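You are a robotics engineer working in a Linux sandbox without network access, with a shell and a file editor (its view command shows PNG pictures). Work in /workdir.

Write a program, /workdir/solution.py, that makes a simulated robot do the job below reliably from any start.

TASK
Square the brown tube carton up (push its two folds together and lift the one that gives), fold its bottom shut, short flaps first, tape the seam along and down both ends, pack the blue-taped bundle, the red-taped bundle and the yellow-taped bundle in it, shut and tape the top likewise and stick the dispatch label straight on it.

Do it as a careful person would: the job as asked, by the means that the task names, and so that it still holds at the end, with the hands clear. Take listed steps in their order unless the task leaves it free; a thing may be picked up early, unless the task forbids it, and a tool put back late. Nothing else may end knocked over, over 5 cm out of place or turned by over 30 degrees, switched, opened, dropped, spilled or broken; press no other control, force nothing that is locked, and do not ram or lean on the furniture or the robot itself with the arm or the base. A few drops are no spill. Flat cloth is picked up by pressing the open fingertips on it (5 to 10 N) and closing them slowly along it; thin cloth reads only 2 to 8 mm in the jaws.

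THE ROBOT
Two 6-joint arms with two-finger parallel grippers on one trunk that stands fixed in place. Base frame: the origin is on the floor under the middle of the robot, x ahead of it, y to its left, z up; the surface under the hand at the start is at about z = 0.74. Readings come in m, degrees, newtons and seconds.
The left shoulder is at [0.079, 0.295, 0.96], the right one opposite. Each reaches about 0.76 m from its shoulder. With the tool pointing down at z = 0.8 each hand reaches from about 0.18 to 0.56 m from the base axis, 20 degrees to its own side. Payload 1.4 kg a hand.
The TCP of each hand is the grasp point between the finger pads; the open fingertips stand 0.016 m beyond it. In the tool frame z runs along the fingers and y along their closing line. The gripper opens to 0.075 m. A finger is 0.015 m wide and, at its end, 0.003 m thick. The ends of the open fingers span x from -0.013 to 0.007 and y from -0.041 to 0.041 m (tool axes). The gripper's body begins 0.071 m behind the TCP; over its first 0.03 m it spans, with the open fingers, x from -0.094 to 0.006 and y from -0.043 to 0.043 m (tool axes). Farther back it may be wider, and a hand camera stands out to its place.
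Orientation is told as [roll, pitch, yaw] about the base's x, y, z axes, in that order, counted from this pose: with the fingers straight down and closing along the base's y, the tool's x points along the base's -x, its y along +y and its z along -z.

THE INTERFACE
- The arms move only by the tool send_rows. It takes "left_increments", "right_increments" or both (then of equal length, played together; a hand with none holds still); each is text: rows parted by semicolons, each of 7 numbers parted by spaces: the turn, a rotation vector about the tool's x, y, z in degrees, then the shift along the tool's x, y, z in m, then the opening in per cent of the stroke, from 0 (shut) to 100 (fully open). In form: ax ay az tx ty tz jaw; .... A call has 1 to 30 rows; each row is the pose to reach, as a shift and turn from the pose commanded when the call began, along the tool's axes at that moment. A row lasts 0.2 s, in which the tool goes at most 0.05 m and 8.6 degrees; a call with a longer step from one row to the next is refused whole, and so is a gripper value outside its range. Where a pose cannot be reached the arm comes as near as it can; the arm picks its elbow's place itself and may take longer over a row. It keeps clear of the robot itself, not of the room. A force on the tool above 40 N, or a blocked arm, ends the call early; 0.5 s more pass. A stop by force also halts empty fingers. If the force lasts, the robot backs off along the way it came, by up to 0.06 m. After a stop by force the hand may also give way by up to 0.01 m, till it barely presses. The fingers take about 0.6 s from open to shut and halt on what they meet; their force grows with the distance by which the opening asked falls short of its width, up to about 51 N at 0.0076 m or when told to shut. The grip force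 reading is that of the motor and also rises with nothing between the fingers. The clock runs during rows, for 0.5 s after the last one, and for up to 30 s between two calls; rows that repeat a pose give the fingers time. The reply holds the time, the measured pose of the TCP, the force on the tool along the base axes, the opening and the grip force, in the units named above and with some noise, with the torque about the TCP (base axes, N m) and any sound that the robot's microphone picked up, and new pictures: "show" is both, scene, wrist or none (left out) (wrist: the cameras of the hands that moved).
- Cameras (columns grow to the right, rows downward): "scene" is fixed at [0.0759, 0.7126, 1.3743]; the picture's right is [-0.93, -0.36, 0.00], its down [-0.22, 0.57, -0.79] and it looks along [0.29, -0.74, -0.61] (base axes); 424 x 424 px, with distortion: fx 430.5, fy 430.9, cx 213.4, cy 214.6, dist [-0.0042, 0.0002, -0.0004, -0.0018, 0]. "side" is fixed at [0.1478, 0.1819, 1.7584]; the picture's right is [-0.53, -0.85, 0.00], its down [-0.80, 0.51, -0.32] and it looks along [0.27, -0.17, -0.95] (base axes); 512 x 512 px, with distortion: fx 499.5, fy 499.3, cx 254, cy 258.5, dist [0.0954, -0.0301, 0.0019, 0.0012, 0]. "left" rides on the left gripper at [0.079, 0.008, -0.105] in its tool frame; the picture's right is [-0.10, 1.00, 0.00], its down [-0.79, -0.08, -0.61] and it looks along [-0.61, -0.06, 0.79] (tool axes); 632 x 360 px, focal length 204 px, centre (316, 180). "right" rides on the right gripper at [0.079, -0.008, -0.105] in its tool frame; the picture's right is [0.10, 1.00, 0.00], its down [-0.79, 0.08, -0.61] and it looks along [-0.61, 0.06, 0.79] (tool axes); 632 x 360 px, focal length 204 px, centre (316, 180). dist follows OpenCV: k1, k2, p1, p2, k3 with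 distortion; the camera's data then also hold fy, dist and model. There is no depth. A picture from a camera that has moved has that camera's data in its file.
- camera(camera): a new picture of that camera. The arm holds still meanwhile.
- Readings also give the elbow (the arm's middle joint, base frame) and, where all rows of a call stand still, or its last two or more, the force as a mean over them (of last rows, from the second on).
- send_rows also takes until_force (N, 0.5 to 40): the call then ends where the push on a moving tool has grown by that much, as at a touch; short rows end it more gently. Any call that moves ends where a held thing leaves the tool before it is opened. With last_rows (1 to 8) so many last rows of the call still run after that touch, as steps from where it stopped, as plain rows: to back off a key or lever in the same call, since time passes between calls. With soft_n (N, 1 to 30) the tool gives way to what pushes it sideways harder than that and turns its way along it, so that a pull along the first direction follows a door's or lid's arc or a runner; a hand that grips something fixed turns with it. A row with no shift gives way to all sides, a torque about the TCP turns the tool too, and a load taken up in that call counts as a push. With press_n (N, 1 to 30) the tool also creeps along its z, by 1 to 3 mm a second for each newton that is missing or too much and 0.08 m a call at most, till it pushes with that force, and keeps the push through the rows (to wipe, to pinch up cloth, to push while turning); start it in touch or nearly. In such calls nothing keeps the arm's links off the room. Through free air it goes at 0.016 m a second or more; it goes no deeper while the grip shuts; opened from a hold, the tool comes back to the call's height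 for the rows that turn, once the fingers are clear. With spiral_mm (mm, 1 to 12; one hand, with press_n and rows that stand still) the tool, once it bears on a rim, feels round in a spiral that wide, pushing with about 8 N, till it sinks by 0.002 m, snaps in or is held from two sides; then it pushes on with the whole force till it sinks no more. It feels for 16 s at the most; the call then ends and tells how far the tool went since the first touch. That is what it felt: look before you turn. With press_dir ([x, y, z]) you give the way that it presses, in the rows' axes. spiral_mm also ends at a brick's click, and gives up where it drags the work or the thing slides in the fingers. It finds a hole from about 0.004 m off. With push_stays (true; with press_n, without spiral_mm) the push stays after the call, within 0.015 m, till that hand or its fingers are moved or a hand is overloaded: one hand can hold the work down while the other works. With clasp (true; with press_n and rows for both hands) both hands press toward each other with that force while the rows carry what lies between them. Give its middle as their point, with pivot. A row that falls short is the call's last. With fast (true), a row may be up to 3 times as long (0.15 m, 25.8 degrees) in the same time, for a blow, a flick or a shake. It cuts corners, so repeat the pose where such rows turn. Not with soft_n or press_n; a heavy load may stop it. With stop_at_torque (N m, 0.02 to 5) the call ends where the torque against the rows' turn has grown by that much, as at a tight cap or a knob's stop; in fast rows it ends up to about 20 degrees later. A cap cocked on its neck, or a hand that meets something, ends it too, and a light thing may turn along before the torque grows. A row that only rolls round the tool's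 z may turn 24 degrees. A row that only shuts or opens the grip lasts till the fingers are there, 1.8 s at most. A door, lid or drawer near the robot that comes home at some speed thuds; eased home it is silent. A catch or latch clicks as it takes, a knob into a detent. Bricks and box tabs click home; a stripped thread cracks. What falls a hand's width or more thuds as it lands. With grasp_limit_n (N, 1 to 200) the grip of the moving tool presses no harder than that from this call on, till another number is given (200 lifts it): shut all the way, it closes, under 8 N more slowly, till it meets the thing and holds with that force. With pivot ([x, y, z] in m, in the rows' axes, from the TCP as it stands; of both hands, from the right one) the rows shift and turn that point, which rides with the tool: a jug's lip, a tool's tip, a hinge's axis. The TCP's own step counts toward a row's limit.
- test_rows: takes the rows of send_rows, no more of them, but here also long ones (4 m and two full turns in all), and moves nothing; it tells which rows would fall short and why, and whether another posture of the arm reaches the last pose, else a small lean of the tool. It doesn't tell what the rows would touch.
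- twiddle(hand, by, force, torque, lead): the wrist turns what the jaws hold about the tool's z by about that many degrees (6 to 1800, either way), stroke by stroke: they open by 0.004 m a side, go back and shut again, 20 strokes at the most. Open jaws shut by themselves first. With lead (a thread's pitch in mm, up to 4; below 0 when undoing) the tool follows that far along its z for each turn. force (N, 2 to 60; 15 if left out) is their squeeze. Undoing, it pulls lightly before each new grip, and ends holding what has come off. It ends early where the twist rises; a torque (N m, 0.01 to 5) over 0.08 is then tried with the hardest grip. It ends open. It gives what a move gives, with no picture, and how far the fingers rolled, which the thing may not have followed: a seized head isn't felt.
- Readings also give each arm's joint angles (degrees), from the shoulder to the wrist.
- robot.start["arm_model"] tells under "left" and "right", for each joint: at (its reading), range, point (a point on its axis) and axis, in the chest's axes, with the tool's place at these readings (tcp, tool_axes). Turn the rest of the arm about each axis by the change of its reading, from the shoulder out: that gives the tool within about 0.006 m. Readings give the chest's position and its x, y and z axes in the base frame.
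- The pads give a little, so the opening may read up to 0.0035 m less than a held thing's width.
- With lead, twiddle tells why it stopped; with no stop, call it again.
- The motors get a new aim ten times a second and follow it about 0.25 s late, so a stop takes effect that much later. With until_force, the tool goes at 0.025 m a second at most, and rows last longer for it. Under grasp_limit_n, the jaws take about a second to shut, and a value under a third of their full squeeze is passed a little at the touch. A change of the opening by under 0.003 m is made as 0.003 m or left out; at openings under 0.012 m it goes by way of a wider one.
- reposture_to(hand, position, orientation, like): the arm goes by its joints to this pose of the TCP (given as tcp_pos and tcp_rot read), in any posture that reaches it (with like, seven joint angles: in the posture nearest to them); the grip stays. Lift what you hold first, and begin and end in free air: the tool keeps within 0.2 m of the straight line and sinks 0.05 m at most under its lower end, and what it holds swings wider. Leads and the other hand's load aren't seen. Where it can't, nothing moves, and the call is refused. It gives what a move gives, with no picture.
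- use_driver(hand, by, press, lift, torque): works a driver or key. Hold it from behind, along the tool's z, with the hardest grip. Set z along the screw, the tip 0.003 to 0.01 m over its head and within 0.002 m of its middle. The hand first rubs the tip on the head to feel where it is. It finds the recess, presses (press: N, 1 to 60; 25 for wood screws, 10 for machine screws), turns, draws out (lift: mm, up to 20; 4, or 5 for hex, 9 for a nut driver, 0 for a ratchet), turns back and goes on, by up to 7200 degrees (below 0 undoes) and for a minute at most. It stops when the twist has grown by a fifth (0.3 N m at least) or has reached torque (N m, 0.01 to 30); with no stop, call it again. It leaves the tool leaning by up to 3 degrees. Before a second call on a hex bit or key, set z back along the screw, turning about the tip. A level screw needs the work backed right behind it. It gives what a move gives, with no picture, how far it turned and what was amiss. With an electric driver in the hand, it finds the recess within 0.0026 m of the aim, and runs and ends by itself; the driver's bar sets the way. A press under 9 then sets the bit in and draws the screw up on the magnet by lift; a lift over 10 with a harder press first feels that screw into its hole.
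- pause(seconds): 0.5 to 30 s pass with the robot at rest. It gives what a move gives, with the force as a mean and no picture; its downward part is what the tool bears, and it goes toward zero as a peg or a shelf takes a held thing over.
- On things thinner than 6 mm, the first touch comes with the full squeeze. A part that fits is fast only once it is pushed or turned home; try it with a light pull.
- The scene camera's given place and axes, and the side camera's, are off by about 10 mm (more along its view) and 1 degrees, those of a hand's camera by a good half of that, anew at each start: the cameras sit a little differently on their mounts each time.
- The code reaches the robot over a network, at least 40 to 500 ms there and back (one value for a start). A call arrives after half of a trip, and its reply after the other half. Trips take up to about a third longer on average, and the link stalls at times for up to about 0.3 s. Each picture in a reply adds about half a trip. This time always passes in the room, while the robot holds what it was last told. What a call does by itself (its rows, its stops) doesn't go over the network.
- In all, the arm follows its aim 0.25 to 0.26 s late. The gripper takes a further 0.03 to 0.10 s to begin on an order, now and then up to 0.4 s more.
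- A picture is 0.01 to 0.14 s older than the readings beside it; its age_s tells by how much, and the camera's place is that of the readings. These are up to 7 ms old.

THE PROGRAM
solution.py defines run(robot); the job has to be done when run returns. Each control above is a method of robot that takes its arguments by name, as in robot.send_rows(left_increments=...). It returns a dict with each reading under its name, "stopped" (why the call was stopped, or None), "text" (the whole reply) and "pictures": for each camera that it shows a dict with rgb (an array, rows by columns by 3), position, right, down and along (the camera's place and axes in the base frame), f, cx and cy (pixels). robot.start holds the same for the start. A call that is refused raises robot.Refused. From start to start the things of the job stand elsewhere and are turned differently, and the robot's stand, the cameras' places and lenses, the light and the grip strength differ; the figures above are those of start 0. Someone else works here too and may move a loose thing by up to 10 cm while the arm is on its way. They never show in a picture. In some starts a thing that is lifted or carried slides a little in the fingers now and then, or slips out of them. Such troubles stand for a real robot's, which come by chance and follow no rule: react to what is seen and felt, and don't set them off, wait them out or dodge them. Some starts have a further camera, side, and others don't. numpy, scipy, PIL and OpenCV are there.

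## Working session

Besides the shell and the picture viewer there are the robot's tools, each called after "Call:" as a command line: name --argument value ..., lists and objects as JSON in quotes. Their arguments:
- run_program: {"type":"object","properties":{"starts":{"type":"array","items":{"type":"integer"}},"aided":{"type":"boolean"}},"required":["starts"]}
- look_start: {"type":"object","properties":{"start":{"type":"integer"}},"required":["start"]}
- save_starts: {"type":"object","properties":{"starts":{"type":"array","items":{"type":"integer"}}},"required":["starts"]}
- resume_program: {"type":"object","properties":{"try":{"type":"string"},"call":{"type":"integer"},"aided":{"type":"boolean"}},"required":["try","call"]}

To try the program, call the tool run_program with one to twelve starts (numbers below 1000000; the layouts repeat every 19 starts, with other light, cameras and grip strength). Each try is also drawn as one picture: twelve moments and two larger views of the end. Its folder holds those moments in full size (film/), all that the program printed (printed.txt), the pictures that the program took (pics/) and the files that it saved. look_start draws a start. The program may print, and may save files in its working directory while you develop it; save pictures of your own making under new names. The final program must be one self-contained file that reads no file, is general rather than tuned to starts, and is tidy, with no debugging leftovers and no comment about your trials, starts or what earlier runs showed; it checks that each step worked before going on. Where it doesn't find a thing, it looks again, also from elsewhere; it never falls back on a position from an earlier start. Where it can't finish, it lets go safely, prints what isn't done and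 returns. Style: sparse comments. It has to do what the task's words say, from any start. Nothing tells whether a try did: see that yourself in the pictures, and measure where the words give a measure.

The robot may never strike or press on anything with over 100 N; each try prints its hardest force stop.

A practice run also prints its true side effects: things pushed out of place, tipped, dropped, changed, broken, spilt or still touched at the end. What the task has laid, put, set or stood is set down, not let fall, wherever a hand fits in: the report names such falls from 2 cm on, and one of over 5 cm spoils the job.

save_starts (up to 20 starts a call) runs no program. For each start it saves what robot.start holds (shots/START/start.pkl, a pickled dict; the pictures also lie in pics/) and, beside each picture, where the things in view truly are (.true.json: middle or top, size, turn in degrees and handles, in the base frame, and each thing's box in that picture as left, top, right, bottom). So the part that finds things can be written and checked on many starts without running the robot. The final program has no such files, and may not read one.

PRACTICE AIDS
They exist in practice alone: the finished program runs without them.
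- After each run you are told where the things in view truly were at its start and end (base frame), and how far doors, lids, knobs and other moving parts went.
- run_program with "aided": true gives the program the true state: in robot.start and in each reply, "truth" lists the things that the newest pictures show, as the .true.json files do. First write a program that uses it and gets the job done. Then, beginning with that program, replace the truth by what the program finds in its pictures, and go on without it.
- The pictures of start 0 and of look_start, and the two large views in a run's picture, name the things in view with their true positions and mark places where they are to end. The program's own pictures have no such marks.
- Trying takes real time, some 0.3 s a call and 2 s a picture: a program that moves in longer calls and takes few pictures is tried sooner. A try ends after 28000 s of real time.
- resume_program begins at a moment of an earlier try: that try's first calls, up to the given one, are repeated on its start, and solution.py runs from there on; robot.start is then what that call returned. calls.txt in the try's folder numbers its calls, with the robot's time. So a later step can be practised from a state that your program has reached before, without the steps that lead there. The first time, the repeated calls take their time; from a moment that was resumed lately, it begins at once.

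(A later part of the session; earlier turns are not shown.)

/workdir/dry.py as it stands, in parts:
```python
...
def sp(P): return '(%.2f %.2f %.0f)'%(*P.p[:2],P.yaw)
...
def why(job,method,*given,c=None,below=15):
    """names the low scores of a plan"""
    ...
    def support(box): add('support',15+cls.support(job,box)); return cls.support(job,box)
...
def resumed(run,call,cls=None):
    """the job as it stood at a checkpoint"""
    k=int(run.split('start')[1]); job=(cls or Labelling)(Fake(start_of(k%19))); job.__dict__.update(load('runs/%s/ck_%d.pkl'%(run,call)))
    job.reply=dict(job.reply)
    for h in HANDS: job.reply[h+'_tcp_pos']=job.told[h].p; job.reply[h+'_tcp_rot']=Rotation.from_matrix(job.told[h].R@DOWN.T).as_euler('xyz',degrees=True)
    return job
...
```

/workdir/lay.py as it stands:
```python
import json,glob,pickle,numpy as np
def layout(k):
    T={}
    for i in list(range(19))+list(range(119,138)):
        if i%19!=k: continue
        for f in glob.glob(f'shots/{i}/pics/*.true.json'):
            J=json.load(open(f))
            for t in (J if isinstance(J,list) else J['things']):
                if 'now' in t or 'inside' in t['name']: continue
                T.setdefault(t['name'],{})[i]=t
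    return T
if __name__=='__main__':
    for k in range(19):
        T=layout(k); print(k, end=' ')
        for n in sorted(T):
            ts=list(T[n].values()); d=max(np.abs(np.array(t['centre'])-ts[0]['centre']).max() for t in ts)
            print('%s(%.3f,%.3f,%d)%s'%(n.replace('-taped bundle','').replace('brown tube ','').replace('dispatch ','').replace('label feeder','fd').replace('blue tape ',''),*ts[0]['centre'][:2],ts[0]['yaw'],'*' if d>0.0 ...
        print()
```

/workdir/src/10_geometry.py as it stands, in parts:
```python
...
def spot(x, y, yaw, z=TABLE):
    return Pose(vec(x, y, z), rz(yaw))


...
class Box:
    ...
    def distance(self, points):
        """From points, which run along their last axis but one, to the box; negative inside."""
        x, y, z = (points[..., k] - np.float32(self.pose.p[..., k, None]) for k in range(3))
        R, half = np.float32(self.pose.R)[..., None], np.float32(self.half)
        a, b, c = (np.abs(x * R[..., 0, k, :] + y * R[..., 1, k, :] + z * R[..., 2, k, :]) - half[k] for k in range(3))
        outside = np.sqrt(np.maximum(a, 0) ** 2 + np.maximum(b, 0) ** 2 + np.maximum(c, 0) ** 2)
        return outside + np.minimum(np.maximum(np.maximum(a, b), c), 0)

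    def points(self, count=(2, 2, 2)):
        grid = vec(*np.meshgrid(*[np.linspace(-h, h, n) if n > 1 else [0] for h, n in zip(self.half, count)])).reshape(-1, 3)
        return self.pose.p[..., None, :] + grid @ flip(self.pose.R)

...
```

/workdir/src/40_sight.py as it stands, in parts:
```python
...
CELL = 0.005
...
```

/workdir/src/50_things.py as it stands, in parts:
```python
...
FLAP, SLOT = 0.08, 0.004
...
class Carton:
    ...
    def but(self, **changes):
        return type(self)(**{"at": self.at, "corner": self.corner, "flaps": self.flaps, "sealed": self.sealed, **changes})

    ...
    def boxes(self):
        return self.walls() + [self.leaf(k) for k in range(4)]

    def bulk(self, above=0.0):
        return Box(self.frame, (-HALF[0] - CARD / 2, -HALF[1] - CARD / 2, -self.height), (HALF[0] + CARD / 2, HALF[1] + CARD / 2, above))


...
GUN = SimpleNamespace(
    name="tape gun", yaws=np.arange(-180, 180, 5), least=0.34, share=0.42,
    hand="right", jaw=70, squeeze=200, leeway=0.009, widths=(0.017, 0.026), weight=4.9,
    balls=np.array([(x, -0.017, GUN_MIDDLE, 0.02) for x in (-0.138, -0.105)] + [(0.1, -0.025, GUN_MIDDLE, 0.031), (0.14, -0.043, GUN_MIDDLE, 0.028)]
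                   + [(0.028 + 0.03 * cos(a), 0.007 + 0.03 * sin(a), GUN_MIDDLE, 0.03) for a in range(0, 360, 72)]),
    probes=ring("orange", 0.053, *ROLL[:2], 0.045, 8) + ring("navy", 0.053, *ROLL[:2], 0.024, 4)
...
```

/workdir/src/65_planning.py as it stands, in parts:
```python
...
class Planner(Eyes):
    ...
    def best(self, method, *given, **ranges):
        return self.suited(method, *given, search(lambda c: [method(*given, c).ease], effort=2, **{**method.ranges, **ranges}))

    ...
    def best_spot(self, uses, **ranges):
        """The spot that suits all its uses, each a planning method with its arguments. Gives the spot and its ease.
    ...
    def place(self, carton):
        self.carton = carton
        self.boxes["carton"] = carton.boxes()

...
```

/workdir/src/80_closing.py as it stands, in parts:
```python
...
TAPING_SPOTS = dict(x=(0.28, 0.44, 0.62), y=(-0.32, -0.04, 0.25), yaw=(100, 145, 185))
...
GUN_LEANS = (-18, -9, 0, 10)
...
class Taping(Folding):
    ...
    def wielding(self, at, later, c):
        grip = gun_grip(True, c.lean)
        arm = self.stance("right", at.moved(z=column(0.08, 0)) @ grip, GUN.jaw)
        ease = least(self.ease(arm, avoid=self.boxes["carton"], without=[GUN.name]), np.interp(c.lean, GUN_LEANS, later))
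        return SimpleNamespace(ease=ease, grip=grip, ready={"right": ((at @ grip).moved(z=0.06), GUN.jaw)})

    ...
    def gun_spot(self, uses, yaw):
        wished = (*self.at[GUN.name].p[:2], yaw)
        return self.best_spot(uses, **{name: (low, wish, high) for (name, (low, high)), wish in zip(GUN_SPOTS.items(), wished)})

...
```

```bash
cd /workdir && cat > p.py <<'EOF'
from dry import *
job=resumed('141_start41',251)
keep=job.carton
uses=lambda c:[(job.taping,c),(job.flattening,c)]
goal,e=job.best_spot(lambda at:[*uses(keep.but(at=at)),(job.hauling,keep,3,'left',at)],**TAPING_SPOTS)
print(sp(goal),e)
for s in [(*goal.p[:2],goal.yaw),(0.49,0.06,163)]:
    at=spot(*s); c=keep.but(at=at,flaps=(85,50,85,50))
    job.place(keep)
    h=why(job,job.hauling,keep,3,'left',at)
    t=why(job,job.taping,c)
    job.place(c)
    later=[job.best(job.taping,c,lean=l).ease for l in GUN_LEANS]
    g=job.at[GUN.name]
    goal,e=job.gun_spot(lambda goal:[(job.turning,g,goal),(job.wielding,goal,later)],65)
    print(s,'|',h,'|',t,'|',np.round(later),sp(goal),round(float(e)),'|',why(job,job.turning,g,goal),'|',why(job,job.wielding,goal,later),flush=True)
f=job.footing; im=np.uint8(np.clip(128+f*2000,0,255)); im=cv2.cvtColor(im,cv2.COLOR_GRAY2BGR)
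def px(p): return (int((p[1]+0.85)/CELL),int(p[0]/CELL))
for name,bs in job.boxes.items():
    for b in bs: cv2.polylines(im,[cv2.convexHull(np.int32([px(p) for p in b.points()]))],True,(0,0,255),1)
for b in GUN.boxes(goal): cv2.polylines(im,[cv2.convexHull(np.int32([px(p) for p in b.points()]))],True,(255,0,0),1)
cv2.imwrite('v/m.png',cv2.resize(im[::-1,::-1],None,fx=3,fy=3,interpolation=cv2.INTER_NEAREST))
EOF
./py p.py
```

```text
(0.53 0.01 158) 17.72994504463678
(np.float64(0.5297694225809148), np.float64(0.012916153681225366), np.float64(157.65376037228123)) | hauling 18 4:support@0=-6 | taping 21  | [-51. -14.  15.  23.] (0.64 -0.17 59) -10 | turning 3 1:Rreach@0=0 1:R.20-table@1=10 | wielding -10 1:Rq6@0=-7 1:Rreach@0=-6
(0.49, 0.06, 163) | hauling 11 4:support@0=-12 1:L.9-avoid0@3=14 | taping 25  | [-43.  -5.  23.  24.] (0.62 -0.14 66) 0 | turning 7 1:Rreach@0=4 1:R.20-table@1=10 | wielding 0 1:Rq6@0=2 1:Rreach@0=3
```

View /workdir/v/m.png

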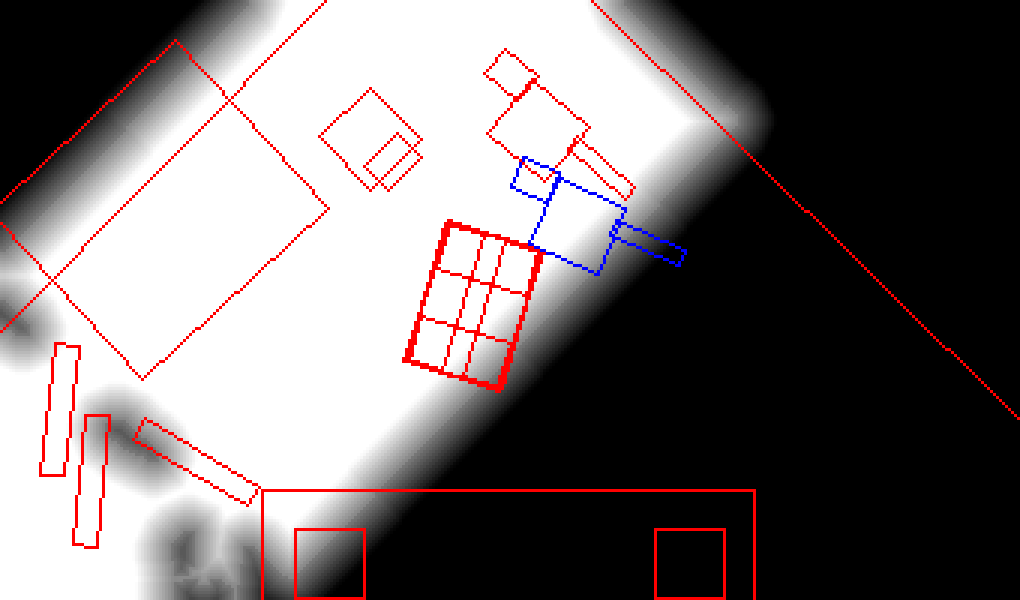

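```bash
cd /workdir && cat > p.py <<'EOF'
from dry import *
job=resumed('141_start41',251)
keep=job.carton
for s in [(0.53,0.013,157.7),(0.49,0.06,163)]:
    c=keep.but(at=spot(*s),flaps=(85,50,85,50)); job.place(c)
    later=[job.best(job.taping,c,lean=l).ease for l in GUN_LEANS]; print(s,np.round(later))
    for yaw in range(-90,130,15):
        X,Y,L=[a.ravel() for a in np.meshgrid(np.arange(0.54,0.76,0.01),np.arange(-0.26,0.02,0.01),[-9,-4,0,5,10])]
        at=spot(X,Y,yaw+0*X)
        w=job.wielding(at,later,SimpleNamespace(lean=L)).ease
        boxes=GUN.boxes(at)
        clear=np.min([8+1000*c.bulk(FLAP).distance(b.points((3,2,1))).min(-1) for b in boxes],0)
        room=np.min([job.room(b,[GUN.name]) for b in boxes],0)
        sup=job.support(Box(at,(-0.03,-0.04,0),(0.09,0.05,0)))
        e=np.min([w,clear,room,sup],0); i=e.argmax()
        print('  yaw',yaw,'%.0f'%e[i],'(%.2f %.2f) lean %d'%(X[i],Y[i],L[i]),np.round([w[i],clear[i],room[i],sup[i]]))
EOF
./py p.py
```

```text
(0.53, 0.013, 157.7) [-52. -15.  15.  22.]
  yaw -90 -46 (0.54 -0.07) lean 10 [-42. -21. 198. -46.]
  yaw -75 -32 (0.56 -0.09) lean 10 [-29. -19. 224. -32.]
  yaw -60 -24 (0.56 -0.08) lean 10 [-24. -21. 212. -12.]
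  yaw -45 -16 (0.68 -0.23) lean -9 [-16.  36.  13. -12.]
  yaw -30 -22 (0.57 -0.04) lean 10 [-22. -21. 191.  46.]
  yaw -15 -30 (0.54 -0.01) lean 10 [-30. -21. 161.  41.]
  yaw 0 -58 (0.54 0.02) lean -9 [-58. -21. 130.  62.]
  yaw 15 -115 (0.54 0.02) lean -9 [-115.  -21.  115.   66.]
  yaw 30 -78 (0.62 -0.26) lean -9 [-78.  80.  89. -73.]
  yaw 45 -28 (0.68 -0.26) lean -9 [-28. 102.  84. -25.]
  yaw 60 -9 (0.63 -0.17) lean -4 [ -9.  -5. 180.  -5.]
  yaw 75 -21 (0.61 -0.16) lean -9 [-15. -21. 167. -18.]
  yaw 90 -21 (0.57 -0.11) lean -9 [-18. -21. 154. -18.]
  yaw 105 -25 (0.54 -0.09) lean -9 [-24. -21. 184. -25.]
  yaw 120 -39 (0.54 -0.11) lean 10 [-39. -21. 197. -39.]
(0.49, 0.06, 163) [-43.  -5.  23.  24.]
  yaw -90 -46 (0.54 -0.07) lean 10 [-42. -16. 198. -46.]
  yaw -75 -29 (0.54 -0.06) lean 10 [-29. -16. 222. -25.]
  yaw -60 -25 (0.60 -0.14) lean 5 [-25. -16. 142. -25.]
  yaw -45 -5 (0.64 -0.18) lean -4 [-1. 41. 77. -5.]
  yaw -30 -14 (0.59 -0.14) lean -4 [-14.  22. 130. -14.]
  yaw -15 -23 (0.56 0.01) lean 0 [-23. -21. 133.  68.]
  yaw 0 -58 (0.54 0.02) lean -9 [-58. -21. 130.  62.]
  yaw 15 -115 (0.54 0.02) lean -9 [-115.  -21.  115.   66.]
  yaw 30 -78 (0.62 -0.26) lean -9 [-78. 140.  89. -73.]
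  yaw 45 -28 (0.68 -0.26) lean -9 [-28. 157.  84. -25.]
  yaw 60 -6 (0.64 -0.18) lean -9 [ -6.  56. 166.  -5.]
  yaw 75 -12 (0.61 -0.14) lean -9 [-12.  -7. 163.  -5.]
  yaw 90 -20 (0.57 -0.11) lean -9 [-11. -20. 154. -18.]
  yaw 105 -25 (0.54 -0.09) lean -9 [-24. -21. 184. -25.]
  yaw 120 -39 (0.54 -0.11) lean 10 [-39. -21. 197. -39.]
```

```bash
cd /workdir && for s in 35 36 37 38 39 40 45 46 47 49 52; do echo -n "$s: "; grep -E "plan taping.*lean=(-18|-9|0|10) |plan wielding|LAY_TAPE" runs/141_start$s/log.txt 2>/dev/null | sed -E 's/.*plan taping (-?[0-9]+) .*/\1/; s/.*plan wielding (-?[0-9]+) \[lean=(-?[0-9]+).*/w\1@\2/; s/.*LAY_TAPE.*/|/' | tr '\n' ' ' | cut -c1-200; echo; done; ls runs/141_start35 | grep -v "ck_\|o_\|v_"
```

```text
35: 30 31 31 11 w-31@-18 w31@0 | 17 25 -2 -43 w25@-9 w25@-9 | 16 25 -2 -43 w24@-9 w24@-9 | 

36: 25 30 30 17 w-17@-18 w30@-0 | 

37: -15 1 26 3 w4@-6 w26@0 | 14 18 12 -35 w17@-8 w17@-8 | 

38: -20 -12 -1 15 w-14@-8 w15@10 | -10 -3 5 -17 w5@0 w5@0 | -11 -4 5 -18 w5@0 w5@0 | -11 -4 5 -19 w5@0 w5@0 | 

39: -17 -3 13 23 w-7@-9 w22@8 | 5 11 13 -18 w13@0 w13@0 | 

40: 30 33 33 24 w-3@-18 w33@-0 | 24 32 34 24 w34@0 w34@0 | 24 26 5 -39 w26@-9 w26@-9 | 

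45: 31 33 33 13 w-66@-18 w33@0 | 18 26 -2 -46 w26@-9 w26@-9 | 18 26 -5 -48 w26@-9 w26@-9 | 

46: -25 -11 5 22 w-35@-18 w22@10 | 

47: -20 -3 24 -7 w14@-2 w14@-2 | 10 17 14 -34 w16@-7 w16@-7 | 

49: -11 26 33 33 w-82@-18 w15@-10 | -3 25 19 -13 w11@-10 w11@-10 | 

52: -19 1 26 -5 w5@-6 w26@0 | 10 14 17 -18 w17@0 w17@0 | 

calls.txt
film
film.png
log.txt
pics
printed.txt
solution.py
truth.pkl
```

```bash
cd /workdir && wc -l src/*.py
```

```text
   197 src/10_geometry.py
   180 src/20_arm.py
   192 src/30_motion.py
   226 src/40_sight.py
   138 src/50_things.py
   232 src/60_looking.py
   325 src/65_planning.py
   277 src/70_opening.py
   451 src/80_closing.py
   256 src/90_packing.py
    16 src/95_run.py
  2490 total
```

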